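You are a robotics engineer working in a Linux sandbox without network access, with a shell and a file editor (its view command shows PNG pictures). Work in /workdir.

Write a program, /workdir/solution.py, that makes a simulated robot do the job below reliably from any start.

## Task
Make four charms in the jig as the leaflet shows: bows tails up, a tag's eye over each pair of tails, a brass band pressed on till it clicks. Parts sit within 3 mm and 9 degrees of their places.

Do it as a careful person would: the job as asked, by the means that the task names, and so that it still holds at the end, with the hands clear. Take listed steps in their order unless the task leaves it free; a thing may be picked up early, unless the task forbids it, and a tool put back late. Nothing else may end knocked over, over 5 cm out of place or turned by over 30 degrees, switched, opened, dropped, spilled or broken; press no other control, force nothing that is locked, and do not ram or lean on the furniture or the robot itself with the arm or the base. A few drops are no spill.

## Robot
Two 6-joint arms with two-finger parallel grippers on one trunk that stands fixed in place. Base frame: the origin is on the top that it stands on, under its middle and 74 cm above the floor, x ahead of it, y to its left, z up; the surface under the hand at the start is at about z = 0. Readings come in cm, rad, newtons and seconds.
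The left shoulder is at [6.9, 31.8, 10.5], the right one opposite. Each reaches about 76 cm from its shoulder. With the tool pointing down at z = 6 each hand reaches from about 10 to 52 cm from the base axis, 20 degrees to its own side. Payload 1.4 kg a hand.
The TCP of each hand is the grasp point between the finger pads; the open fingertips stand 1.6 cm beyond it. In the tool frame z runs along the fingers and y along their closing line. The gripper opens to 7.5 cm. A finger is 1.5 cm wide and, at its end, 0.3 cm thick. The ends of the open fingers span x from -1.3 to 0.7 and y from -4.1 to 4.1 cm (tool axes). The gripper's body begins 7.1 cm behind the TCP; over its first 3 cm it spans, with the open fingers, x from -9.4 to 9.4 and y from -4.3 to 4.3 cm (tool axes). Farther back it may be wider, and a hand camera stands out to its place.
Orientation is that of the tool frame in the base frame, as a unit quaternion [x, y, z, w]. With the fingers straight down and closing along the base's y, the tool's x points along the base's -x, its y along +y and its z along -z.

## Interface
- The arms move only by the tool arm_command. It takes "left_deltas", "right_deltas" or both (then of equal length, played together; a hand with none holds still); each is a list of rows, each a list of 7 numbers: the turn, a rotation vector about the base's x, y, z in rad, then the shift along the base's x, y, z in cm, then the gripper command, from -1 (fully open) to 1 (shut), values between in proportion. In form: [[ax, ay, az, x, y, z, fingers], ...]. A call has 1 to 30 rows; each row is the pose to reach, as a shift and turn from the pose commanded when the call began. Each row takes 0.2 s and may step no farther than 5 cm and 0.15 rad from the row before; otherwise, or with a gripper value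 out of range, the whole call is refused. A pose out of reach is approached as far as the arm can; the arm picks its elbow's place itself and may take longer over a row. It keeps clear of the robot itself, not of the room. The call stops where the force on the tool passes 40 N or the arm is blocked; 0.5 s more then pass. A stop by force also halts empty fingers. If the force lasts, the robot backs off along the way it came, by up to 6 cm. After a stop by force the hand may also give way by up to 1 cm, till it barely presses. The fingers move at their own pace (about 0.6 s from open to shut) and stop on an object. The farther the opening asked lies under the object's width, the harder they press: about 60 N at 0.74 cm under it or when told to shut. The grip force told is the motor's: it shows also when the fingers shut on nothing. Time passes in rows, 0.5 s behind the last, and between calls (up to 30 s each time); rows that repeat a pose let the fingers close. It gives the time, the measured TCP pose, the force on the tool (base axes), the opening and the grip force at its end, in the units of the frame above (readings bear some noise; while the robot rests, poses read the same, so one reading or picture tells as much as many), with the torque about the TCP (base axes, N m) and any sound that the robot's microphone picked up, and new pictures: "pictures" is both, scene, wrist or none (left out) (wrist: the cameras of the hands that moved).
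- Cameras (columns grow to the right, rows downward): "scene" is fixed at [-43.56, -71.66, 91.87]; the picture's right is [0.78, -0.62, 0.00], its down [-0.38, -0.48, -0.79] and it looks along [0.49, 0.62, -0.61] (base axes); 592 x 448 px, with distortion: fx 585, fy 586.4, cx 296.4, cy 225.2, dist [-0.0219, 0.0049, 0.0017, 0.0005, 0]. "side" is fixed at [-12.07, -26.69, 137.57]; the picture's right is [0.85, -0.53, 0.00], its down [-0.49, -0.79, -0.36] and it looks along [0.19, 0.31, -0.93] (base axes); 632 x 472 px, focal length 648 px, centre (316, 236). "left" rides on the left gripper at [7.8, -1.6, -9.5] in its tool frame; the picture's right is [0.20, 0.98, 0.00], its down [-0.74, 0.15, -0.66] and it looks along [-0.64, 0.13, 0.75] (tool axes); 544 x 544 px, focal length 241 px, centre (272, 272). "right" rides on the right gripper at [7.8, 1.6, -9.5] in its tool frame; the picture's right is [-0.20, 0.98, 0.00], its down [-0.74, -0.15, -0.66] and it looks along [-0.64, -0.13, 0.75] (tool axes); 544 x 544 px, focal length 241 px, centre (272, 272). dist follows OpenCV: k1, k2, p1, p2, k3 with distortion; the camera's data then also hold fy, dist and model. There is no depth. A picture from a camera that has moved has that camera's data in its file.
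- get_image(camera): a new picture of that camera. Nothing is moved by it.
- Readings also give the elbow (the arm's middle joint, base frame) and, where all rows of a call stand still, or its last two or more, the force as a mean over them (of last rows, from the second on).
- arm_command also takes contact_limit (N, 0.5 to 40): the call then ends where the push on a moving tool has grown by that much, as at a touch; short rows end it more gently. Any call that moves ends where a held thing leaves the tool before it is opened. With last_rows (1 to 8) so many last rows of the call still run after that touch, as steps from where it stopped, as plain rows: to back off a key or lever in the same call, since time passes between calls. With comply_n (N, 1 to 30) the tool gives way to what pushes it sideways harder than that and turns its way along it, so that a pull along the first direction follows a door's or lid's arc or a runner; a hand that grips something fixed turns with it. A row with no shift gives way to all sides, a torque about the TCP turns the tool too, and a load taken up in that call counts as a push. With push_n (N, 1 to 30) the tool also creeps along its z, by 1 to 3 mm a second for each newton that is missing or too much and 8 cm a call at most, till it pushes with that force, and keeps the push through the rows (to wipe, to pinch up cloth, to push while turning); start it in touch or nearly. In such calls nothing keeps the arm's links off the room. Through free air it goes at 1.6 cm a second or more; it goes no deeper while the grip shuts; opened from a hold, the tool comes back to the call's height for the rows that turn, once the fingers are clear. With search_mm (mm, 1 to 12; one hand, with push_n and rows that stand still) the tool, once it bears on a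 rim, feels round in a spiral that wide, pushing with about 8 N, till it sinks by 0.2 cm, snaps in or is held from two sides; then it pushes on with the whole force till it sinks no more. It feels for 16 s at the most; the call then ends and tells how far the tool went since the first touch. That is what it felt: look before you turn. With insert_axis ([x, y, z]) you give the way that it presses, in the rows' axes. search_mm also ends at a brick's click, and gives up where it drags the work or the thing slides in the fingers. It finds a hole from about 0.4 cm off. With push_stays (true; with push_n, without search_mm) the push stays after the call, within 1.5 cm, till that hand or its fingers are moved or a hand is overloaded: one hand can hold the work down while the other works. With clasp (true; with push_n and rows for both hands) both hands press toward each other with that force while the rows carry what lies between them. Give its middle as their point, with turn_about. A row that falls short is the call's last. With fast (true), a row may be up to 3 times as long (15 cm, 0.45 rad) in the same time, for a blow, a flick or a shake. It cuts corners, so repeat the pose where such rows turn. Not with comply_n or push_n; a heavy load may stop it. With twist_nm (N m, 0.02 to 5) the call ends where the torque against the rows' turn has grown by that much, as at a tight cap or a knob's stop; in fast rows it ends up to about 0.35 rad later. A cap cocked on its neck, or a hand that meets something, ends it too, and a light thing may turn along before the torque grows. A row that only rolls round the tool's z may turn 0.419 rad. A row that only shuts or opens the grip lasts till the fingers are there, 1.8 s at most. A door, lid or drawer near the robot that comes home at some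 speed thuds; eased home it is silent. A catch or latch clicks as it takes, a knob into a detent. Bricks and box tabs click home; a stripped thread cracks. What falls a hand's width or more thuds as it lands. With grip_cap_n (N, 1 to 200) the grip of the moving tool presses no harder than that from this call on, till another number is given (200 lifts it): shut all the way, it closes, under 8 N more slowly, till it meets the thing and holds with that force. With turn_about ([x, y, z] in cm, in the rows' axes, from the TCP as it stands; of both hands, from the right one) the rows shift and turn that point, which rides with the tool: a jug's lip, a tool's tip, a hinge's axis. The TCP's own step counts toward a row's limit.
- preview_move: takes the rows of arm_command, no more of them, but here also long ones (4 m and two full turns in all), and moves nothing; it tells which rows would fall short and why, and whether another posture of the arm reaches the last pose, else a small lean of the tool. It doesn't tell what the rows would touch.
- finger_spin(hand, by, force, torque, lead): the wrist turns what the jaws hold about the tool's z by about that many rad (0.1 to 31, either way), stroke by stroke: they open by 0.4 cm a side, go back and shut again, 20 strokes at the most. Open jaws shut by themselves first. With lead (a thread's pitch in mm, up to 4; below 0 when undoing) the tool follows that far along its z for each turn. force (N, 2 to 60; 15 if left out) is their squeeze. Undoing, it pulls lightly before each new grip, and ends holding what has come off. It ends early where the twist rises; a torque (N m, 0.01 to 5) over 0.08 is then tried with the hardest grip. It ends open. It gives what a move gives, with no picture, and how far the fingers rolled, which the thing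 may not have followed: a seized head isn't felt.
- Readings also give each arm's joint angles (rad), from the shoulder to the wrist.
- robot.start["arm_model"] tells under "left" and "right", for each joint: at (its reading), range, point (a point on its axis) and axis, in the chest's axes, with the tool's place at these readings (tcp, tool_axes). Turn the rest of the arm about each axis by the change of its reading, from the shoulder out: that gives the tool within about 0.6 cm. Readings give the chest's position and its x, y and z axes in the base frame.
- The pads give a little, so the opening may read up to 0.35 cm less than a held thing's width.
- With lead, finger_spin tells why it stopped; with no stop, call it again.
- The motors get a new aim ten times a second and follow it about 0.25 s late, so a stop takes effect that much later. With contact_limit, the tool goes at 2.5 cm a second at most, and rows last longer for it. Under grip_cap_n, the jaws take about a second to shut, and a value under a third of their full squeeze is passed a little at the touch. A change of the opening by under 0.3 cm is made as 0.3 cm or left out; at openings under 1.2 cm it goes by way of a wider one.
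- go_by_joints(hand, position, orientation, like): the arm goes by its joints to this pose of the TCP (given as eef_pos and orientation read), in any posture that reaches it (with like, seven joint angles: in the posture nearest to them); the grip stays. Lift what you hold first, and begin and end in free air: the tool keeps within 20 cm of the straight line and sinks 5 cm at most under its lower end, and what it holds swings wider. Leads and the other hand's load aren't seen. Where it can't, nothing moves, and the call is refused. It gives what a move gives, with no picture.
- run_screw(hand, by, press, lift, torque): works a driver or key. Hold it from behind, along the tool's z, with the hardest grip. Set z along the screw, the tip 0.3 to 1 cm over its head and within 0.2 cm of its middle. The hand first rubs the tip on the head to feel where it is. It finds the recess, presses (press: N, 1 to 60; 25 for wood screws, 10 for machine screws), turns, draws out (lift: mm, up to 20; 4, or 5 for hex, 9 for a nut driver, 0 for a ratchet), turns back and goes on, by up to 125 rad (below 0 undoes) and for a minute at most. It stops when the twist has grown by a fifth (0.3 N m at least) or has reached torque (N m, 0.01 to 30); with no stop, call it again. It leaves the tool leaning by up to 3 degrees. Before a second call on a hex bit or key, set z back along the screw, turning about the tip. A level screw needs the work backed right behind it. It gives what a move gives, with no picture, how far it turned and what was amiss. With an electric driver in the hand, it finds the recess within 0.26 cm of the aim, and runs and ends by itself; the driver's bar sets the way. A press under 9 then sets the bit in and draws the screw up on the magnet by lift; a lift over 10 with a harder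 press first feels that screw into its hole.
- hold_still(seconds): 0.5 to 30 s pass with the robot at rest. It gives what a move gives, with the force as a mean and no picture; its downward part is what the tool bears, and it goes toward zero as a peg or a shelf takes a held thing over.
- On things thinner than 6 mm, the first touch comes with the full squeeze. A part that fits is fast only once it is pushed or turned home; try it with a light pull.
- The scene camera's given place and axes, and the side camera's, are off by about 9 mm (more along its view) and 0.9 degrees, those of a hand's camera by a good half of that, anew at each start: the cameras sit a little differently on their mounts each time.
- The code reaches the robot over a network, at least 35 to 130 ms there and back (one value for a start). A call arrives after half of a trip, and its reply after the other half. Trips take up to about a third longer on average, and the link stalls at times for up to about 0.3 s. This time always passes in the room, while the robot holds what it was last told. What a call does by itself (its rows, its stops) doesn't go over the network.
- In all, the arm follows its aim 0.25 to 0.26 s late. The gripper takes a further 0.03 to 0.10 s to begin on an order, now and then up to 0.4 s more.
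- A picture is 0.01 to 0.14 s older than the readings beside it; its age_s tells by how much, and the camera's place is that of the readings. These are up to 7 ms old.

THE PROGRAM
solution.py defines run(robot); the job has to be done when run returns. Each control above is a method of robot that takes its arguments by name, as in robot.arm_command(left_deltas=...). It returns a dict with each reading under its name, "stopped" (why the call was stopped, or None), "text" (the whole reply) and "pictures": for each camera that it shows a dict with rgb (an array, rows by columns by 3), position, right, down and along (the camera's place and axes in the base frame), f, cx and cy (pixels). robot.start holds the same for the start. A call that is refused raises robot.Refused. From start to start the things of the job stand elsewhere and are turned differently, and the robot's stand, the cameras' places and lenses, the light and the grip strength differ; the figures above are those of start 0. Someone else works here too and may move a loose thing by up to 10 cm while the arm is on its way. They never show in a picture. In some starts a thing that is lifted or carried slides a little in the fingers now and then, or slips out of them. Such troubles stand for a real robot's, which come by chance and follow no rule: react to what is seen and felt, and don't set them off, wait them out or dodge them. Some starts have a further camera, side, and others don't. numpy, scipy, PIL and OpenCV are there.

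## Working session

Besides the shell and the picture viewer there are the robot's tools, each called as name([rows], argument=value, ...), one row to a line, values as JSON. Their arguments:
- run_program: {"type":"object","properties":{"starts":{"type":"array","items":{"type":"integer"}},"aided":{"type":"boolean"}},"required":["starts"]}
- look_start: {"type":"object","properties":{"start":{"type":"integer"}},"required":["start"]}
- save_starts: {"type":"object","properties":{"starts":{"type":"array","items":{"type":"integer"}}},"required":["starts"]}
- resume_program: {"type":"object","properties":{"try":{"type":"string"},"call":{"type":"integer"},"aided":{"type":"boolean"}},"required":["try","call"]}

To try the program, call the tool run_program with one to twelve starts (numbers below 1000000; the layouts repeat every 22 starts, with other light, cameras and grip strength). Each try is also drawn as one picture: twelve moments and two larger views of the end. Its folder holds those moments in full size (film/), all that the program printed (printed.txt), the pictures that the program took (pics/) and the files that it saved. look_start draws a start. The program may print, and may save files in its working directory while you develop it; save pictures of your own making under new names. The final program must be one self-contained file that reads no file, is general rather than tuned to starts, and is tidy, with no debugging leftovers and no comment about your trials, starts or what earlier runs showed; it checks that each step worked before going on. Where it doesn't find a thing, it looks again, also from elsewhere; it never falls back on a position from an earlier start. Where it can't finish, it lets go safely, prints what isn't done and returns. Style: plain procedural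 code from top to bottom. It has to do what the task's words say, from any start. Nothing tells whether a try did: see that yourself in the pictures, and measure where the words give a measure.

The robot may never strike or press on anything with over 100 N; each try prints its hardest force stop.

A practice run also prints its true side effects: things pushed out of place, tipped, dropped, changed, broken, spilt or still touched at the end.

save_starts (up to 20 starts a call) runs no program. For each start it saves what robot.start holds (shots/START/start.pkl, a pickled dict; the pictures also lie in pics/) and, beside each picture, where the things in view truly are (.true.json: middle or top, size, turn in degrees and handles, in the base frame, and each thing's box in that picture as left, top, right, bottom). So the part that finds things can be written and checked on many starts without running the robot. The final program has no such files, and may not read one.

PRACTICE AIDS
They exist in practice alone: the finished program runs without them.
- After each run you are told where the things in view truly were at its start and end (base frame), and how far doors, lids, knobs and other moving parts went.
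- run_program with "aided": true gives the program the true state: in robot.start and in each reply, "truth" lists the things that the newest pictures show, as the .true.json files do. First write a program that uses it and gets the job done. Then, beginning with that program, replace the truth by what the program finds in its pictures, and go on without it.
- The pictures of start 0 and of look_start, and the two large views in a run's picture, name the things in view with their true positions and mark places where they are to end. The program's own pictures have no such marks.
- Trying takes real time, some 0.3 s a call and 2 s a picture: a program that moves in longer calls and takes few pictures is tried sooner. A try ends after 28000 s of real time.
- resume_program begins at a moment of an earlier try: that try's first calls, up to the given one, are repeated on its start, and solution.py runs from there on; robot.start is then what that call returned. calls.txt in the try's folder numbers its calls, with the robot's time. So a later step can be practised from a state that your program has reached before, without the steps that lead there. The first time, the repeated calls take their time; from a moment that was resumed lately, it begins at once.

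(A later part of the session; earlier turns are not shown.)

```bash
cd /workdir && cat src/f_job.py
```

```text
# ---------------------------------------------------------------- fine moves

def newest_view(hand):
    return view_of(hand, world['reply']['pictures'][hand])


def look(hand, name=None):
    """Learns from the hand's newest picture; gives the fixtures that it shows, and the named part if it does."""
    view = newest_view(hand)
    near = [fixture for fixture in FIXTURES if norm((pose_of(fixture) - tool_pose(hand))[:2, 3]) < 30]
    seen = [fixture for fixture in near if align(view, fixture, search=(0.7, 1.4))]
    return seen + ([name] if name and align(view, name, (6, 3, 2), 0.45) else [])


def move(hand, goal, step=2.0):
    """Goes straight to a pose nearby, making up for the joints' known errors and their friction."""
    arm = arms[hand]
    change = joints(hand, goal) - joints(hand, tool_pose(hand))
    lag = 0.4 * (joints(hand, arm['aim']) - arm['q']) + 0.0045 * np.tanh(change / 0.008)
    q = np.clip(arm['q'] + change + lag, LIMITS[:, 0] + 0.005, LIMITS[:, 1] - 0.005)
    play({hand: line_path(hand, forward(hand, q), step)}, pictures='wrist')


def miss_of(hand, goal):
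    return ((tool_pose(hand) - goal) @ shift(z=TIP))[:3, 3]


def servo(hand, goal_of, name, tolerance, tries):
    """Moves and looks until the tool is at a goal that the pictures refine; gives the things last seen."""
    for _ in range(tries):
        move(hand, goal_of())
        seen = look(hand, name)
        miss = miss_of(hand, goal_of())
        trace('miss', miss, arms[hand]['force'], seen)
        if norm(miss[:2]) < tolerance and abs(miss[2]) < 1.5 * tolerance:
            break
    return seen


def set_fingers(hand, gap, **options):
    arms[hand]['grip'] = grip_for(gap)
    play({hand: [arms[hand]['aim']] * 2}, pictures='wrist', **options)


def rise(hand):
    start = tool_pose(hand)
    move(hand, shift(z=2.2) @ start, 0.8)
    move(hand, above(hand, start))


# ---------------------------------------------------------------- taking a part

SQUEEZE = {'bow': 15, 'tag': 200, 'band': 200}


def find_again(hand, name):
    """Checks, from above a part, that it is there or has been moved nearby, and learns its exact place."""
    thing, kind, view, seen = things[name], things[name]['kind'], newest_view(hand), look(hand)
    if 'home' in thing:
        require(thing['home'][0] in seen, f"the {thing['home'][0]} is not where it was")
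        follow_home(name)
        return align(view, name, (6, 3, 2), 0.45, search=(0.4,)) or shows_part(view, kind, pose_of(name))
    if kind == 'bow' and not thing['lying']:
        return align(view, name, (6, 3, 2), 0.6, search=(0.4, 0.8))
    known = [pose_of(part) for part in loose_parts(kind)]
    unclaimed = [(apart(pose, thing['pose']), pose) for pose, _ in sightings(view, kind)
                 if min(apart(pose, P) for P in known) >= min(apart(pose, thing['pose']), 2.0)]
    distance, pose = min(unclaimed, key=lambda found: found[0], default=(np.inf, None))
    if distance > 2.5 and align(view, name, (6, 3, 2), 0.6, search=(0.4,)):
        return True
    if distance < 12:
        rest_part(name, pose)
    return distance < 12 and (align(view, name, (6, 3, 2), 0.45) or kind == 'band')


def still_there(hand, name, seen):
    thing, view = things[name], newest_view(hand)
    if thing['kind'] == 'band':
        return name in seen or any(apart(pose, thing['pose']) < 0.6 for pose, _ in sightings(view, 'band'))
    return name in seen or shows_part(view, thing['kind'], pose_of(name))


def holding(hand, name):
    width = things[name]['width']
    return width - 0.32 < arms[hand]['gap'] < width + (0.45 if things[name]['lying'] else 0.2)


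def confirm(hand, name):
    """Finds a part again from above it, or else forgets its place."""
    kind, there = things[name]['kind'], find_again(hand, name)
    if not there and 'home' not in things[name]:
        world['empty'].append(things.pop(name)['pose'])
    require(there, f'the {kind} is not where it was')


def approach(plan):
    """Brings the open fingers to just over a part; False if a close look shows that it needs another plan."""
    name, hand, G = plan['name'], plan['hand'], plan['take']
    thing, kind, planned = things[name], things[name]['kind'], pose_of(name)
    plan['at'] = planned @ G
    thing['width'] = width_in(name, G)
    park(other(hand))
    arms[hand]['grip'] = grip_for(thing['width'] + 1.0)
    require(travel(hand, above(hand, planned @ G), pictures='wrist'), f'no way leads to the {kind}')
    confirm(hand, name)
    q = joints(hand, pose_of(name) @ G)
    if (apart(planned, pose_of(name)) > 2.5 or norm(to_vector(inv(planned) @ pose_of(name))[:3]) > 0.35
            or spare_of(hand, q).min() < 0.01 or clearance(hand, q, thing['width'] + 1.0, [name]) < -0.1):
        return False
    for height, tolerance, tries in ((4.0, 0.5, 1), (1.8, 0.2, 3)):
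        there = still_there(hand, name, servo(hand, lambda: shift(z=height) @ pose_of(name) @ G, name, tolerance, tries))
        fallen = there and kind == 'band' and height > 2 and not thing['lying'] and not looks_upright(newest_view(hand), name)
        if fallen or not there:
            trace('LYING' if fallen else 'GONE', name)
            thing['lying'] |= fallen
            move(hand, above(hand, pose_of(name) @ G))
            confirm(hand, name)
            return False
    return True


def pick(plan):
    """Takes up the part that the fingers are over."""
    name, hand, G = plan['name'], plan['hand'], plan['take']
    kind = things[name]['kind']
    servo(hand, lambda: pose_of(name) @ G, name, 0.12, 4)
    if kind == 'tag' and 'home' not in things[name]:
        move(hand, shift(z=-0.25) @ pose_of(name) @ G)
    set_fingers(hand, 0, grip_cap_n=SQUEEZE[kind])
    require(holding(hand, name), f'the fingers missed the {kind}')
    look(hand)
    off = to_vector(inv(tool_pose(hand)) @ pose_of(name) @ G)
    trace('closed', name, arms[hand]['gap'], off)
    gripped = to_pose(off * [0, 1, kind == 'bow', 1, 0, 1]) @ inv(plan['put'])
    set_thing(name, gripped, (0.01, 0.01, 0.01, 0.1, 0.1, 0.1), hand)
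    if 'home' in things[name]:
        loosen(things[name].pop('home')[0])
    rise(hand)
    require(holding(hand, name), f'the {kind} slipped')
    plan['at'] = plan['target'] @ plan['put']


# ---------------------------------------------------------------- placing a part

ENTRY = {'bow': 0.9, 'tag': 2.2, 'band': 1.9}       # height over its seat at which a part meets the jig or the tails
DESCENT = {'bow': (0.6, 0.3, 0), 'tag': (1.95, 1.6, 1.0, 0.4, 0), 'band': (1.6, 1.1, 0.3)}
# For each try at a seat: the shift along the tool's x and y, and the turn in degrees.
TRIES = {'bow': ((0, 0, 0), (0.07, 0, 0), (-0.07, 0, 0), (0, 0, 5), (0, 0, -5), (0.14, 0, 0), (0, 0, 0)),
         'tag': ((0, 0, 0), (0, 0, 0), (0.15, 0, 0), (-0.15, 0, 0), (0, 0.15, 0), (0, -0.15, 0)),
         'band': ((0, 0, 0), (0.2, 0, 0), (-0.2, 0, 0), (0, 0.15, 0), (0, -0.15, 0), (0.35, 0, 0), (-0.35, 0, 0))}


def set_down(plan):
    """Stands the held part on the table."""
    name, hand = plan['name'], plan['hand']
    goal = plan['target'] @ plan['put']
    fingertips = apply(goal, [(-0.6, 0, TIP), (0.6, 0, TIP)])[:, 2].min()
    goal = shift(z=-min(plan['target'][2, 3], fingertips)) @ goal
    require(travel(hand, above(hand, goal), pictures='wrist'), 'no way leads to a free place')
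    require(holding(hand, name), f"the {things[name]['kind']} slipped")
    servo(hand, lambda: shift(z=1.2) @ goal, None, 0.25, 2)
    servo(hand, lambda: shift(z=-0.1) @ goal, None, 0.2, 2)
    set_fingers(hand, things[name]['width'] + 1.0)
    rest_part(name, plan['place'], 0.5)
    things[name].update(lying=False, tried=goal[:3, 1])
    rise(hand)


def track(hand, name):
    """Follows a held tag, which pivots between the pads if it is pushed."""
    if things[name]['kind'] == 'tag':
        set_thing(name, things[name]['pose'], (0.02, 0.1, 0.01, 0.1, 0.05, 0.05), hand)
        ok = align(newest_view(hand), name)
        trace('track', ok, things[name]['pose'][:3, 3], things[name]['pose'][2, 0])


def insert(plan):
    """Lowers the held part into its seat, unless it slips out first; where it is stopped, tries again a little aside."""
    name, hand, station, G = plan['name'], plan['hand'], plan['station'], plan['put']
    kind = things[name]['kind']
    spin = turn('z', yaw_of(inv(seat_of(kind, station)) @ plan['target']))
    key = (EYE_X if kind == 'tag' else 0, 0, 0)

    def goal(height, change=EYE):
        seat = seat_of(kind, station) @ change @ spin
        T = seat @ turn('z', -yaw_of(G @ things[name]['pose'])) @ G
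        return shift(*(apply(seat @ shift(z=height), key) - apply(T @ things[name]['pose'], key))) @ T

    def slope():
        return (G @ things[name]['pose'])[2, 0]

    require(travel(hand, above(hand, goal(0)), pictures='wrist'), 'no way leads to the jig')
    look(hand)
    for *aside, angle in TRIES[kind]:
        change = shift(*(spin @ G)[:2, :2] @ aside) @ turn('z', angle * DEG)
        if not holding(hand, name):
            return
        track(hand, name)
        level = inv(things[name]['pose'])
        if abs(slope()) > 0.06 and strain(hand, plan['target'] @ level, things[name]['width'] + 0.8, parts_at(station)) < np.inf:
            G = level
        require(abs(slope()) < 0.3, f'the {kind} has turned in the fingers')
        seen = servo(hand, lambda: goal(ENTRY[kind] + 1.2, change), None, 0.25, 2)
        require('jig' in seen, 'the jig is not to be seen')
        track(hand, name)
        twist = twist_of(newest_view(hand), things[name]['pose']) if kind == 'bow' else 0.0
        if abs(twist) > 6.5 * DEG:
            trace('TWIST', name, twist / DEG)
            things[name]['pose'] = things[name]['pose'] @ turn('z', twist)
        servo(hand, lambda: goal(ENTRY[kind] + 0.3, change), None, 0.08, 6)
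        if not holding(hand, name):
            return
        before = slope()
        for height in DESCENT[kind]:
            wanted = change if kind == 'bow' or height > ENTRY[kind] - 0.5 else EYE
            move(hand, goal(height, wanted), 0.4)
            look(hand)
            track(hand, name)
            short = miss_of(hand, goal(height))
            trace('down', name, height, short, arms[hand]['force'])
            if short[2] > (0.55 if height else 0.45) or (slope() - before > 0.12 and height > 0.9):
                trace('BLOCKED', name, height, short, round(before, 2), round(slope(), 2))
                move(hand, goal(ENTRY[kind] + 0.8, change), 0.8)
                break
        else:
            return
    raise RuntimeError(f'the {kind} does not go in')


def press(hand):
    """Pushes the held band down, a little harder each time, until it clicks."""
    arm = arms[hand]
    for _ in range(16):
        if world['clicked'] or world['reply']['stopped'] or arm['force'][2] > 34:
            break
        step = 0.5 if arm['force'][2] < 24 else 0.25
        play({hand: line_path(hand, shift(z=-step) @ arm['aim'], step / 2)}, may_stop=True)
        trace('press', arm['force'], arm['read'][:3, 3], world['clicked'])
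    trace('pressed', arm['force'][2], world['clicked'])
    play({hand: line_path(hand, shift(z=-0.3) @ arm['read'], 1.0)})


def grip_again(plan):
    """Takes hold of a band that sits on the tails and has not clicked, a little higher up."""
    hand, spin = plan['hand'], turn('z', yaw_of(inv(pose_of('jig')) @ plan['target']))
    for height, tolerance in ((4.0, 0.5), (2.2, 0.15), (0.35, 0.15)):
        servo(hand, lambda: shift(z=height) @ seat_of('band', plan['station']) @ spin @ plan['put'], None, tolerance, 3)
    set_fingers(hand, 0)


def leave_seated(plan):
    """Lets a part go, draws back and checks that the pictures show it in its seat."""
    name, hand, station = plan['name'], plan['hand'], plan['station']
    thing, kind = things[name], things[name]['kind']
    set_fingers(hand, thing['width'] + 0.9)
    thing.update(home=('jig', seat_in_jig(kind, station)), doubt=0.0)
    follow_home(name)
    seen = look(hand, name)
    rise(hand)
    seen += look(hand, name)
    off = to_vector(inv(seat_of(kind, station)) @ pose_of(name))
    trace('result', name, name in seen, off)
    askew = kind != 'band' and name in seen and norm(off[3:]) > 0.4
    if not (world['clicked'] or shows_part(newest_view(hand), kind, pose_of(name) if askew else seat_of(kind, station))):
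        del things[name]
        raise RuntimeError(f'the {kind} did not reach its seat')
    if askew:
        del thing['home']
        raise RuntimeError(f'the {kind} sits askew')
    thing['station'] = station


def seat_part(plan):
    """Puts the held part in its seat, and presses a band home; gives what is left undone, or None."""
    name, hand = plan['name'], plan['hand']
    world['clicked'] = False
    insert(plan)
    if things[name]['kind'] != 'band':
        return leave_seated(plan)
    for attempt in range(3):
        if attempt:
            trace('SILENT')
            grip_again(plan)
        if holding(hand, name):
            press(hand)
        leave_seated(plan)
        if world['clicked']:
            return None
    return 'the band did not click'


# ---------------------------------------------------------------- the job

KINDS = ('bow', 'tag', 'band')
ORDER = [(kind, 0) for kind in KINDS] + [(kind, station) for kind in KINDS for station in (1, 2, 3)]


def choose(kind, station):
    """A plan for the next move: straight to the seat if one of the parts allows it, else to the table."""
    for name in things:
        if 'home' in things[name]:
            follow_home(name)
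    names = sorted(loose_parts(kind), key=lambda name: things[name]['doubt'])
    seats = spins_of(kind, seat_of(kind, station))
    choices = {name: takings(name, pose_of(name), ways_for(name)) for name in names}
    plans = [plan_transfer(name, choices[name], seats, station) for name in names if not things[name]['lying']]
    best = min(filter(None, plans), key=lambda plan: plan['cost'] + things[plan['name']]['doubt'], default=None)
    limit = things[best['name']]['doubt'] - 4 if best else np.inf
    names.sort(key=lambda name: things[name]['doubt'] + norm((pose_of(name) - seats[0])[:2, 3]) / 30)
    relays = (plan_set_down(name, choices[name], station) for name in names if things[name]['doubt'] < limit)
    return next(filter(None, relays), best)


def band_in_the_way():
    """A plan to move a band that lies on or against the jig to the open table, or None."""
    for name in loose_parts('band'):
        room = gap_to_boxes(np.array([[*pose_of(name)[:3, 3], 0]]), pose_of('jig'), SHAPES['jig'][0])[0]
        if room < 1.5 and things[name]['doubt'] < 4.5:
            plan = plan_set_down(name, takings(name, pose_of(name), ways_for(name)), 1)
            if plan:
                return plan
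    return None


def free_hands(station=None):
    """After trouble: lifts the hands, and puts down what they still hold."""
    for hand in HANDS:
        name = held_by(hand)
        if name and not holding(hand, name):
            del things[name]
            name = None
        if not name and arms[hand]['grip'] > 0.9:
            set_fingers(hand, arms[hand]['gap'] + 1.0)
        if tool_pose(hand)[2, 3] < 8.5:
            rise(hand)
        if name:
            choices = [(0, hand, *[inv(things[name]['pose'])] * 2)]
            plan = plan_set_down(name, choices, station) or plan_set_down(name, choices)
            require(plan, 'there is no free place on the table')
            set_down(plan)


def fit_part(kind, station):
    """Brings a part of that kind to its seat; gives what went wrong, or None."""
    troubles = []
    searched = True
    for _ in range(20):
        plan = None
        try:
            if not searched:
                free_hands(station)
                take_stock(look_round(*ROUNDS[2 - len(troubles) % 2]), kind)
                searched = True
            plan = (kind != 'band' and band_in_the_way()) or choose(kind, station)
            require(plan, f'no {kind} within reach was found')
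            trace('plan', plan['name'], plan['station'], plan['hand'], plan['cost'], plan['take'][:3, 2], plan['target'][:3, 3])
            if not approach(plan):
                trace('REPLAN', plan['name'])
                things[plan['name']]['doubt'] += 0.3
                continue
            pick(plan)
            if plan['station'] is not None:
                return seat_part(plan)
            trace('RELAY', plan['name'])
            set_down(plan)
        except (RuntimeError, world['robot'].Refused) as trouble:
            trace('TROUBLE', kind, station, trouble)
            troubles.append(str(trouble))
            searched = False
            if plan and plan['name'] in things:
                things[plan['name']]['doubt'] += 3
                arms[plan['hand']]['failed'].append(joints(plan['hand'], plan['at']))
            if len(troubles) > 5:
                break
    return troubles[-1] if troubles else f'no {kind} could be taken'


def run(robot):
    begin(robot)
    todo = list(ORDER)
    try:
        survey()
        for kind, station in ORDER:
            if not any(step[1] == station for step in todo[:todo.index((kind, station))]):
                trouble = fit_part(kind, station)
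                if trouble:
                    print(f'Charm {station + 1} has no {kind}: {trouble}.')
                    free_hands()
                else:
                    todo.remove((kind, station))
        for hand in HANDS:
            park(hand)
    except (RuntimeError, robot.Refused) as trouble:
        print(f'Stopped: {trouble}.')
    if todo:
        print('Not done: ' + ', '.join(f'the {kind} of charm {station + 1}' for kind, station in todo) + '.')
```

```bash
cd /workdir && cat src/b_shapes.py src/d_plan.py
```

```text
# ---------------------------------------------------------------- shapes
# A shape is a set of boxes, which hide things and must be kept clear of, and a
# table of points on its edges. A row of that table holds: the point, the edge's
# direction, its outward side, the change of colour to that side (0: any), when
# it is an outline (1: its wall faces the camera, -1: faces away, 0: always) and,
# for a point on the axis of a round rod, the rod's radius and the angle round its end.

ANY, DARKER, LIGHTER = (0, 0, 0), (-0.58, -0.58, -0.58), (0.58, 0.58, 0.58)
GREENER, REDDER, BLUER = (-0.7, 0.7, 0), (0.7, -0.7, 0), (-0.4, -0.2, 0.9)
STATIONS = (9.9, 3.3, -3.3, -9.9)
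POCKET_X, SADDLE_X, PLATE, SEAT, TAIL_TOP = 2.05, -1.9, 0.8, 2.6, 4.8
EYE_X = 1.9
FIXTURES = ('jig', 'holder', 'rest')
SLOTS = [(x, y) for x in (-3.2, 3.2) for y in (3.6, -3.6)]
BERTHS = [(-3.0, y) for y in (6.6, 2.2, -2.2, -6.6)]


def box(x0, x1, y0, y1, z0, z1):
    return [[x0, y0, z0], [x1, y1, z1]]


def edge(a, b, out, colour, when=0, spacing=0.45):
    a, b = np.array(a, float), np.array(b, float)
    count = max(1, round(norm(b - a) / spacing) - 1)
    return [[*(a + (b - a) * (k + 1) / (count + 1)), *(b - a), *out, *colour, when, 0, 0]
            for k in range(count)]


def rim(x0, x1, y0, y1, z, colour, when=0):
    corners = [(x0, y0, z), (x0, y1, z), (x1, y1, z), (x1, y0, z)]
    sides = [(-1, 0, 0), (0, 1, 0), (1, 0, 0), (0, -1, 0)]
    return [row for k in range(4) for row in edge(corners[k], corners[(k + 1) % 4], sides[k], colour, when)]


def arc(x, y, z, radius, colour, when=0, angles=range(0, 360, 30)):
    return [[x + radius * c, y + radius * s, z, -s, c, 0, c, s, 0, *colour, when, 0, 0]
            for c, s in ((np.cos(a * DEG), np.sin(a * DEG)) for a in angles)]


def rod(heights, radius, colour, angles=(0, 180)):
    return [[0, 0, z, 0, 0, 1, 0, 0, 0, *colour, 0, radius, a * DEG] for z in heights for a in angles]


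def slab(x, y, height):
    return rim(-x, x, -y, y, height, GREENER, -1) + rim(-x, x, -y, y, 0, GREENER, 1)


def jig_shape():
    boxes, edges = [box(-4.25, 4.25, -15, 15, 0, PLATE)], slab(4.25, 15, PLATE)
    edges += rim(-4.055, -2.945, -5.52, 5.52, PLATE, ANY)
    for x in (-3.25, 3.25):
        for y in (-14, 14):
            boxes.append(box(x - 0.4, x + 0.4, y - 0.4, y + 0.4, PLATE, 1.02))
            edges += arc(x, y, 1.02, 0.41, LIGHTER, -1)
    for y in STATIONS:
        x0, x1 = SADDLE_X - 0.55, SADDLE_X + 0.55
        boxes += [box(POCKET_X - 1, POCKET_X + 1, y - 2.9, y + 2.9, PLATE, 1.7),
                  box(x0, x1, y - 1.4, y + 1.4, PLATE, SEAT),
                  box(x0, x1, y - 1.4, y - 1, SEAT, 3.3), box(x0, x1, y + 1, y + 1.4, SEAT, 3.3)]
        edges += rim(POCKET_X - 1, POCKET_X + 1, y - 2.9, y + 2.9, 1.7, DARKER)
        edges += rim(x0, x1, y - 1, y + 1, SEAT, DARKER)[:3] + rim(x0, x1, y - 1, y + 1, SEAT, DARKER)[4:7]
        for side in (-1, 1):
            edges += edge((x0, y + side * 1.4, 3.3), (x1, y + side * 1.4, 3.3), (0, side, 0), DARKER, 0, 0.3)
    return boxes, edges


def holder_shape():
    edges = slab(5.2, 7.2, 1.6)
    for x, y in SLOTS:
        edges += rim(x - 0.6, x + 0.6, y - 2.5, y + 2.5, 1.6, LIGHTER, 1)
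    return [box(-5.2, 5.2, -7.2, 7.2, 0, 1.6)], edges


def rest_shape():
    boxes = [box(-6.6, 6.6, -8.8, 8.8, 0, 0.8)] + [box(x - 0.3, x + 0.3, -8.3, 8.3, 0.8, 1.8) for x in (-4.8, -1.3)]
    return boxes, slab(6.6, 8.8, 0.8)


def leaflet_shape():
    slope = np.tan(30 * DEG)
    edges = edge((0, -21, 0.15), (0, 21, 0.15), (-1, 0, 0), GREENER, 0, 1.0)
    for y in (-21.05, 21.05):
        edges += edge((0, y, 0.15), (10 * slope, y, 10.15), (0, np.sign(y), 0), GREENER, 0, 0.7)
    return [box(z * slope, 19.5, -21, 21, z, z + 1.5) for z in np.arange(0, 26, 1.5)], edges


def bow_shape():
    edges = rod(np.arange(2.3, 3.6, 0.2), 0.2, GREENER) + rod([3.64], 0.2, GREENER, (60, 90, 120))
    edges += rod(np.arange(0.9, 1.7, 0.2), 0.36, REDDER)
    return [box(-0.4, 0.4, -2.3, 2.3, 0, 1.8), box(-0.22, 0.22, -0.22, 0.22, 1.8, 4.0)], edges


def tag_shape():
    edges = []
    for z, when in ((0, 1), (0.3, -1)):
        for side in (-1, 1):
            edges += edge((-1.8, side * 0.9, z), (1.8, side * 0.9, z), (0, side, 0), GREENER, when, 0.3)
            edges += arc(side * 1.7, 0, z, 0.9, GREENER, when, np.arange(-75, 76, 15) + 90 - side * 90)
    return [box(-2.4, 2.4, -0.8, 0.8, 0, 0.3)], edges


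def band_shape():
    edges = arc(0, 0, 0.92, 0.59, BLUER, 0, range(0, 360, 15)) + arc(0, 0, 0.06, 0.59, BLUER, 1, range(0, 360, 30))
    edges += arc(0, 0, 0.9, 0.27, LIGHTER)
    return [box(-0.55, 0.55, -0.55, 0.55, 0, 0.95)], edges


SHAPES = {kind: tuple(np.array(rows, float) for rows in make())
          for kind, make in (('jig', jig_shape), ('holder', holder_shape), ('rest', rest_shape),
                             ('leaflet', leaflet_shape), ('bow', bow_shape), ('tag', tag_shape),
                             ('band', band_shape))}

# Corners of the two fingers of the right hand, y counted outward from the pad; the left hand is its mirror image.
FINGERS = np.array([
    [[0.54, 0.027, 1.547], [0.615, 0.276, 1.556], [0.66, 0.76, -1.265], [0.702, 2.366, -5.161],
     [-0.675, -0.025, 1.327], [-3.902, 0.129, -2.667]],
    [[0.522, 0.026, 1.545], [0.601, 0.286, 1.553], [0.609, 0.768, -1.171], [0.597, 2.441, -5.167],
     [-0.608, -0.028, 1.404], [-4.061, 0.138, -2.484]]])
TIP = 1.6


def finger_edges(hand, gap):
    rows = []
    for corners, side, inner_gap in zip(FINGERS, (-SIDE[hand], SIDE[hand]), (4.8, 0.8)):
        c = (corners + [0, gap / 2, 0]) * [1, side, 1]
        rows += edge(c[0], c[1], (0, 0, 1), ANY, 0, 0.08)
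        rows += edge(c[1], c[2], (0, side, 0), ANY, 0, 0.22) + edge(c[2], c[3], (0, side, 0), ANY, 0, 0.3)
        if gap > inner_gap:
            rows += edge(c[0], c[4], (0, -side, 0), ANY, 0, 0.25) + edge(c[4], c[5], (0, -side, 0), ANY, 0, 0.35)
    return np.array(rows)


# ---------------------------------------------------------------- keeping clear

# Balls (x, y, z, radius) that fill a finger, y counted from its pad, and the rest of the hand.
FINGER_BALLS = np.array([(x, r, z, r) for z, r, xs in (
    (1.4, 0.16, (-0.5, -0.15, 0.15, 0.45)), (1.0, 0.2, (-0.8, -0.4, 0, 0.42)), (0.5, 0.24, (-1.2, -0.65, -0.1, 0.4)),
    (-0.2, 0.32, (-1.7, -1, -0.3, 0.35)), (-1.3, 0.45, (-2.5, -1.2, 0.2)), (-3, 0.9, (-3.6, -1.8, 0)),
    (-5.2, 1.4, (-5.2, -2.8, -0.5))) for x in xs])
BODY_BALLS = np.array([(x, y, -9.3, 2.8) for x in (-7, -4.4, -1.5) for y in (-2.6, 2.6)]
                      + [(-4.4, 0, -13, 4.2), (-4.4, 0, -16.6, 4.2)])
STAND = np.array([box(-6, 5.5, -5.5, 5.5, 0, 10), box(-30, 3, -3, 3, 0, 70)], float)
BASE_PLATE = np.array([box(-4.5, 4.5, -10.5, 10.5, 0, 0.3)], float)
BASE_CORE = np.array([box(-1, 1, -8.5, 8.5, 0, 5)], float)      # the robot keeps its hands 3 cm from this


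def balls(hand, q, gap):
    """Balls (x, y, z, radius) that fill the hand, and those that fill the arm."""
    shoulder, elbow, end, tool = links(hand, q)
    fingers = [(FINGER_BALLS + [0, gap / 2, 0, 0]) * [1, side, 1, 1] for side in (-1, 1)]
    camera = [(7.8, -1.6 * SIDE[hand], -10.3, 2.7), (3.5, -SIDE[hand], -12, 1.6)]
    on_hand = np.vstack([*fingers, BODY_BALLS, camera])
    on_hand[:, :3] = apply(tool, on_hand[:, :3])
    on_arm = [(*base_of(hand)[:2], 4.5, 4.3)]
    on_arm += [(*apply(shoulder, (0, 0, z)), r) for z, r in ((0, 4.7), (6, 3.2), (12, 3), (18, 3.5))]
    on_arm += [(*elbow[:3, 3], 5.5)] + [(*apply(elbow @ turn('y', BEND), (-6, 0, z)), 4) for z in (2, 9, 16)]
    on_arm += [(*end[:3, 3], 4.5), (*apply(end @ turn('y', q[3] + BEND), (-7, 0, DROP)), 4.2)]
    return on_hand, np.array(on_arm)


def gap_to_boxes(spheres, pose, boxes):
    centres = apply(inv(pose), spheres[:, :3])[:, None]
    outside = np.maximum(boxes[:, 0] - centres, centres - boxes[:, 1])
    distance = norm(np.maximum(outside, 0), axis=2) + np.minimum(outside.max(2), 0)
    return distance.min(1) - spheres[:, 3]


def gap_between(a, b):
    return (norm(a[:, None, :3] - b[:, :3], axis=2) - a[:, 3:] - b[:, 3]).min()


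def other(hand):
    return HANDS[hand == 'left']


def held_by(hand):
    return next((name for name in things if things[name]['hand'] == hand), None)


def clearance(hand, q, gap, ignore=(), other_q=None):
    """The least room, in cm, round the arm at these joint angles."""
    on_hand, on_arm = balls(hand, q, gap)
    moving = np.vstack([on_hand, on_arm[3:]])
    other_arm = np.vstack(balls(other(hand), arms[other(hand)]['q'] if other_q is None else other_q, 7.5))
    room = [(moving[:, 2] - moving[:, 3]).min(), gap_to_boxes(moving, EYE, STAND).min() - 0.5,
            gap_between(on_hand, on_arm[:5]) - 0.5, gap_between(moving, other_arm) - 4,
            world['left edge'] + 0.5 - (moving[:, 1] + moving[:, 3]).max()]
    base = shift(*base_of(HANDS[int(on_hand[0, 1] < 0)])[:2])
    if on_hand[:, 0].min() < base[0, 3] + 9:
        room += [gap_to_boxes(on_hand, base, BASE_PLATE).min(),
                 gap_to_boxes(balls(hand, q - arms[hand]['bias'], gap)[0], base, BASE_CORE).min() - 3]
    for name, thing in things.items():
        if name == 'leaflet':
            room.append(gap_to_boxes(moving, thing['pose'], SHAPES[name][0]).min() - 0.7)
        elif not thing['hand'] and name not in ignore and norm(thing['pose'][:3, 3] - on_hand[0, :3]) < 30:
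            room.append(gap_to_boxes(on_hand, thing['pose'], SHAPES[thing['kind']][0]).min())
    return min(room)


def route(hand, goal):
    """Joint angles to pass through on the way to goal, or None."""
    arm = arms[hand]
    start = joints(hand, tool_pose(hand))
    gap = max(min(arm['gap'], 2.0), (1 - arm['grip']) * 3.76)
    if spare_of(hand, goal).min() < 0 or clearance(hand, goal, gap) < 0:
        return None
    need = min(1.0, clearance(hand, start, gap) - 0.3, clearance(hand, goal, gap) - 0.3)
    lowest = min(forward(hand, start)[2, 3], forward(hand, goal)[2, 3], 10) - 0.7

    stops = [start, goal] + [polar(hand, swing * DEG, radius, height, lean * DEG) for swing in range(-100, 101, 20)
                             for radius, height, lean in ((18, 15, 0), (24, 16, 10), (32, 16, 20))]
    for q in (start, goal):
        stops += [polar(hand, q[0], radius, 15) for radius in (24, 18)]
        farther = shift(8 * np.cos(q[0]), 8 * np.sin(q[0]), 2) @ forward(hand, q)
        stops.append(within_limits(hand, joints(hand, farther), 0.06))
    known = {}

    def free(i, j):
        if (i, j) not in known:
            between = np.linspace(stops[i], stops[j], int(abs(stops[i] - stops[j]).max() / 0.07) + 3)[1:]
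            known[i, j] = all(forward(hand, q)[2, 3] > lowest and clearance(hand, q, gap) > need for q in between)
        return known[i, j]

    vias = [i for i in range(2, len(stops)) if spare_of(hand, stops[i]).min() > 0]
    ways = [(0, 1)] + [(0, i, 1) for i in vias] + [(0, i, j, 1) for i in vias for j in vias if i != j]
    ways.sort(key=lambda way: sum(0.3 + norm(stops[i] - stops[j]) for i, j in zip(way, way[1:])))
    for way in ways[:250]:
        if free(*way[-2:]) and all(free(i, j) for i, j in zip(way, way[1:])):
            return [stops[i] for i in way[1:]]
    return None


def travel(hand, goal, **options):
    """Takes the tool through free air to a pose; False if there is no way."""
    stops = route(hand, joints(hand, goal))
    trace('travel', hand, goal[:3, 3], stops and len(stops))
    if stops:
        play({hand: joint_path(hand, stops, 0.8 if held_by(hand) else 1.0)}, **options)
    return bool(stops)


def parking(hand):
    """The joint angles of the arm drawn in and turned as far from the other one as the room allows."""
    far_off = polar(other(hand), -SIDE[hand] * np.pi / 2, 20, 16)
    choices = [polar(hand, swing * DEG * SIDE[hand], 20, 16) for swing in (70, 55, 40, 25, 10, 0)]
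    return next((q for q in choices if clearance(hand, q, 7.5, (), far_off) > 1.5), choices[-1])


def park(hand):
    q = within_limits(hand, arms[hand]['parking'], 0.06)
    require(norm(q - arms[hand]['q']) < 0.2 or travel(hand, forward(hand, q)), 'the idle arm has no way back')


# ---------------------------------------------------------------- grasps
# A hold is the tool's pose in a part's frame. A way to move a part is its cost, the hold
# by which it is taken and the hold by which it is put down; these differ if it has to be stood up.

TIP_HEIGHT = {'bow': 2.15, 'tag': -0.3, 'band': 0.4}    # of the fingertips over the part's underside
PAD_HEIGHT = {'bow': 2.9, 'tag': 0.15, 'band': 0.7}     # of the middle of the hold
ASKEW_COST = {'bow': 0.3, 'tag': 1.5, 'band': 0.0}      # of a hold with the fingers not closing along y
LAID = shift(z=0.4) @ turn('y', 90 * DEG)               # a bow on its side, in its footprint's frame


def seat_in_jig(kind, station):
    x, z = {'bow': (POCKET_X, PLATE), 'tag': (POCKET_X - EYE_X, SEAT), 'band': (POCKET_X, SEAT + 0.3)}[kind]
    return shift(x, STATIONS[station], z)


def seat_of(kind, station):
    return pose_of('jig') @ seat_in_jig(kind, station)


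def parts_at(station):
    return [name for name in things if things[name].get('station') == station]


def width_in(name, G):
    """How wide a part is between the fingers in that hold."""
    return {'bow': 0.4, 'tag': 1.8 + 3.4 * abs(G[0, 1]), 'band': 1.2}[things[name]['kind']]


def hold(kind, yaw, lean, depth):
    """The hold, in degrees, with the middle of the fingertips that far past the middle of the hold."""
    return shift(z=PAD_HEIGHT[kind]) @ downward(yaw * DEG, lean * DEG) @ shift(z=depth - TIP)


def upright_hold(kind, yaw, lean, tip_height):
    drop = PAD_HEIGHT[kind] - tip_height - 0.6 * abs(np.sin(lean * DEG))
    return hold(kind, yaw, lean, drop / np.cos(lean * DEG))


def upright_ways(kind, on_rest=False):
    ways = []
    for yaw in range(0, 360, 90 if kind == 'tag' else 15):
        tip_height = max(TIP_HEIGHT[kind], 0.02 if not on_rest else -0.1 if yaw % 180 else -0.3)
        for lean in range(-40, 41, 10):
            for aside in (0, -0.3, 0.3) if kind == 'band' and abs(lean) < 25 else (0,):
                G = turn('z', yaw * DEG) @ shift(x=aside) @ upright_hold(kind, 0, lean, tip_height)
                ways.append((3 * abs(lean) * DEG + 5 * abs(aside) + ASKEW_COST[kind] * (yaw % 180 > 0), G, G))
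    return ways


def ways_for(name):
    thing = things[name]
    if not thing['lying']:
        return upright_ways(thing['kind'], 'home' in thing)
    if thing['kind'] == 'bow':
        return [(0.1 * (slant - lean), hold('bow', yaw, side * slant, 0), hold('bow', yaw, side * lean, 0))
                for yaw, side in ((0, 1), (180, -1)) for slant in (53, 57) for lean in (50, 45, 42)]
    ways = [(0, upright_hold('band', yaw, lean, 0.15), upright_hold('band', yaw, -lean, 0.15))
            for yaw in range(0, 360, 15) for lean in (-32, 32)]
    return [way for way in ways if abs((thing['pose'] @ way[1])[:3, 1] @ thing.get('tried', np.zeros(3))) < 0.55]


def spins_of(kind, pose):
    """The poses in which a part looks the same as in this one."""
    return [pose @ turn('z', yaw * DEG) for yaw in range(0, 360, {'bow': 180, 'tag': 360, 'band': 15}[kind])]


def above(hand, T):
    """The pose from which the tool goes down to T."""
    height = max(4.0, 10.5 - T[2, 3])
    q = joints(hand, shift(*(-0.6 * height * T[:2, 2]), height) @ T)
    return forward(hand, within_limits(hand, q, 0.08))


def strain(hand, T, gap, ignore):
    """How awkward it is to work at a pose, the more so near one where work has failed; infinite if the arm can't."""
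    q, idle, rooms = joints(hand, T), arms[other(hand)]['parking'], []
    for pose, need in ((T, 0.03), (above(hand, T), 0.2), (shift(z=3.5) @ T, 0.2)):
        there = joints(hand, pose)
        rooms.append(clearance(hand, there, gap, ignore, idle) if spare_of(hand, there).min() > 0.035 else -1)
        if rooms[-1] < need:
            return np.inf
    cramped = np.maximum(0.35 - spare_of(hand, q)[:-1], 0).sum()
    cost = 0.1 / (rooms[0] + 0.03) + 4 * cramped + 3 * max(1.1 - q[2], 0) + 0.1 * abs(q[5])
    return cost + sum(3 * np.exp(-norm(q - failed) / 0.4) for failed in arms[hand]['failed'])


def takings(name, source, ways):
    """The ways, each with its hand, in which a part can be taken from source; the easiest first."""
    found = [(cost + strain(hand, source @ take, width_in(name, take) + 1.0, [name]), hand, take, put)
             for cost, take, put in ways for hand in HANDS]
    return sorted([taking for taking in found if taking[0] < np.inf], key=lambda taking: taking[0])


def plan_transfer(name, choices, targets, station=None):
    """The easiest of these takings to bring a part to one of the targets, or None."""
    best, least, known = None, np.inf, {}
    ignore = [name] + ([] if station is None else parts_at(station))
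    for cost, hand, take, put in choices:
        for target in targets if cost < least else ():
            T = target @ put
            key = (hand, *T[:3].round(2).flat)
            if key not in known:
                known[key] = strain(hand, T, width_in(name, put) + 0.8, ignore) + 0.4 * (1 + T[0, 0])
            if cost + known[key] < least:
                least = cost + known[key]
                best = dict(cost=least, name=name, hand=hand, take=take, put=put, target=target, station=station)
    return best


def free_spots(near):
    """Places on the bare table with room all round, the nearest first."""
    bare = cv2.erode(world['green'].astype(np.uint8), np.ones((13, 13))) > 0
    spots = np.array([(x, y, 0, 3.6) for x, y in GRID[::5, ::5][bare[::5, ::5]] if 5 < x < 45]).reshape(-1, 4)
    for name, thing in things.items():
        if not thing['hand']:
            spots = spots[gap_to_boxes(spots, thing['pose'], SHAPES[thing['kind']][0]) > 0]
    return sorted(spots[:, :2], key=lambda spot: norm(spot - near))[:60]


def plan_set_down(name, choices, station=None):
    """The easiest of these takings to stand a part on the table, or None.

    With a station, the place is one from which the part can go on to its seat there.
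    """
    kind = things[name]['kind']
    onward = upright_ways(kind)
    seats = [pose_of(name)] if station is None else spins_of(kind, seat_of(kind, station))
    any_hold = [(cost, hand, G, G) for cost, G, _ in onward for hand in HANDS]
    if not choices or (station is not None and not plan_transfer(name, any_hold, seats, station)):
        return None
    best, least = None, np.inf
    for count, spot in enumerate(free_spots((pose_of(name) + seats[0])[:2, 3] / 2)):
        for yaw in ((0,) if kind == 'band' else (0, 35, -35, 70, -70)) if least > 3 + 0.4 * count else ():
            place = shift(*spot) @ turn('z', yaw * DEG)
            first = plan_transfer(name, choices, spins_of(kind, place @ shift(z=0.7 * (kind == 'tag'))))
            cost = first['cost'] if first else np.inf
            if cost < least and station is not None:
                second = plan_transfer(name, takings(name, place, onward), seats, station)
                cost += second['cost'] if second else np.inf
            if cost < least:
                best, least = dict(first, place=place), cost
    return best
```

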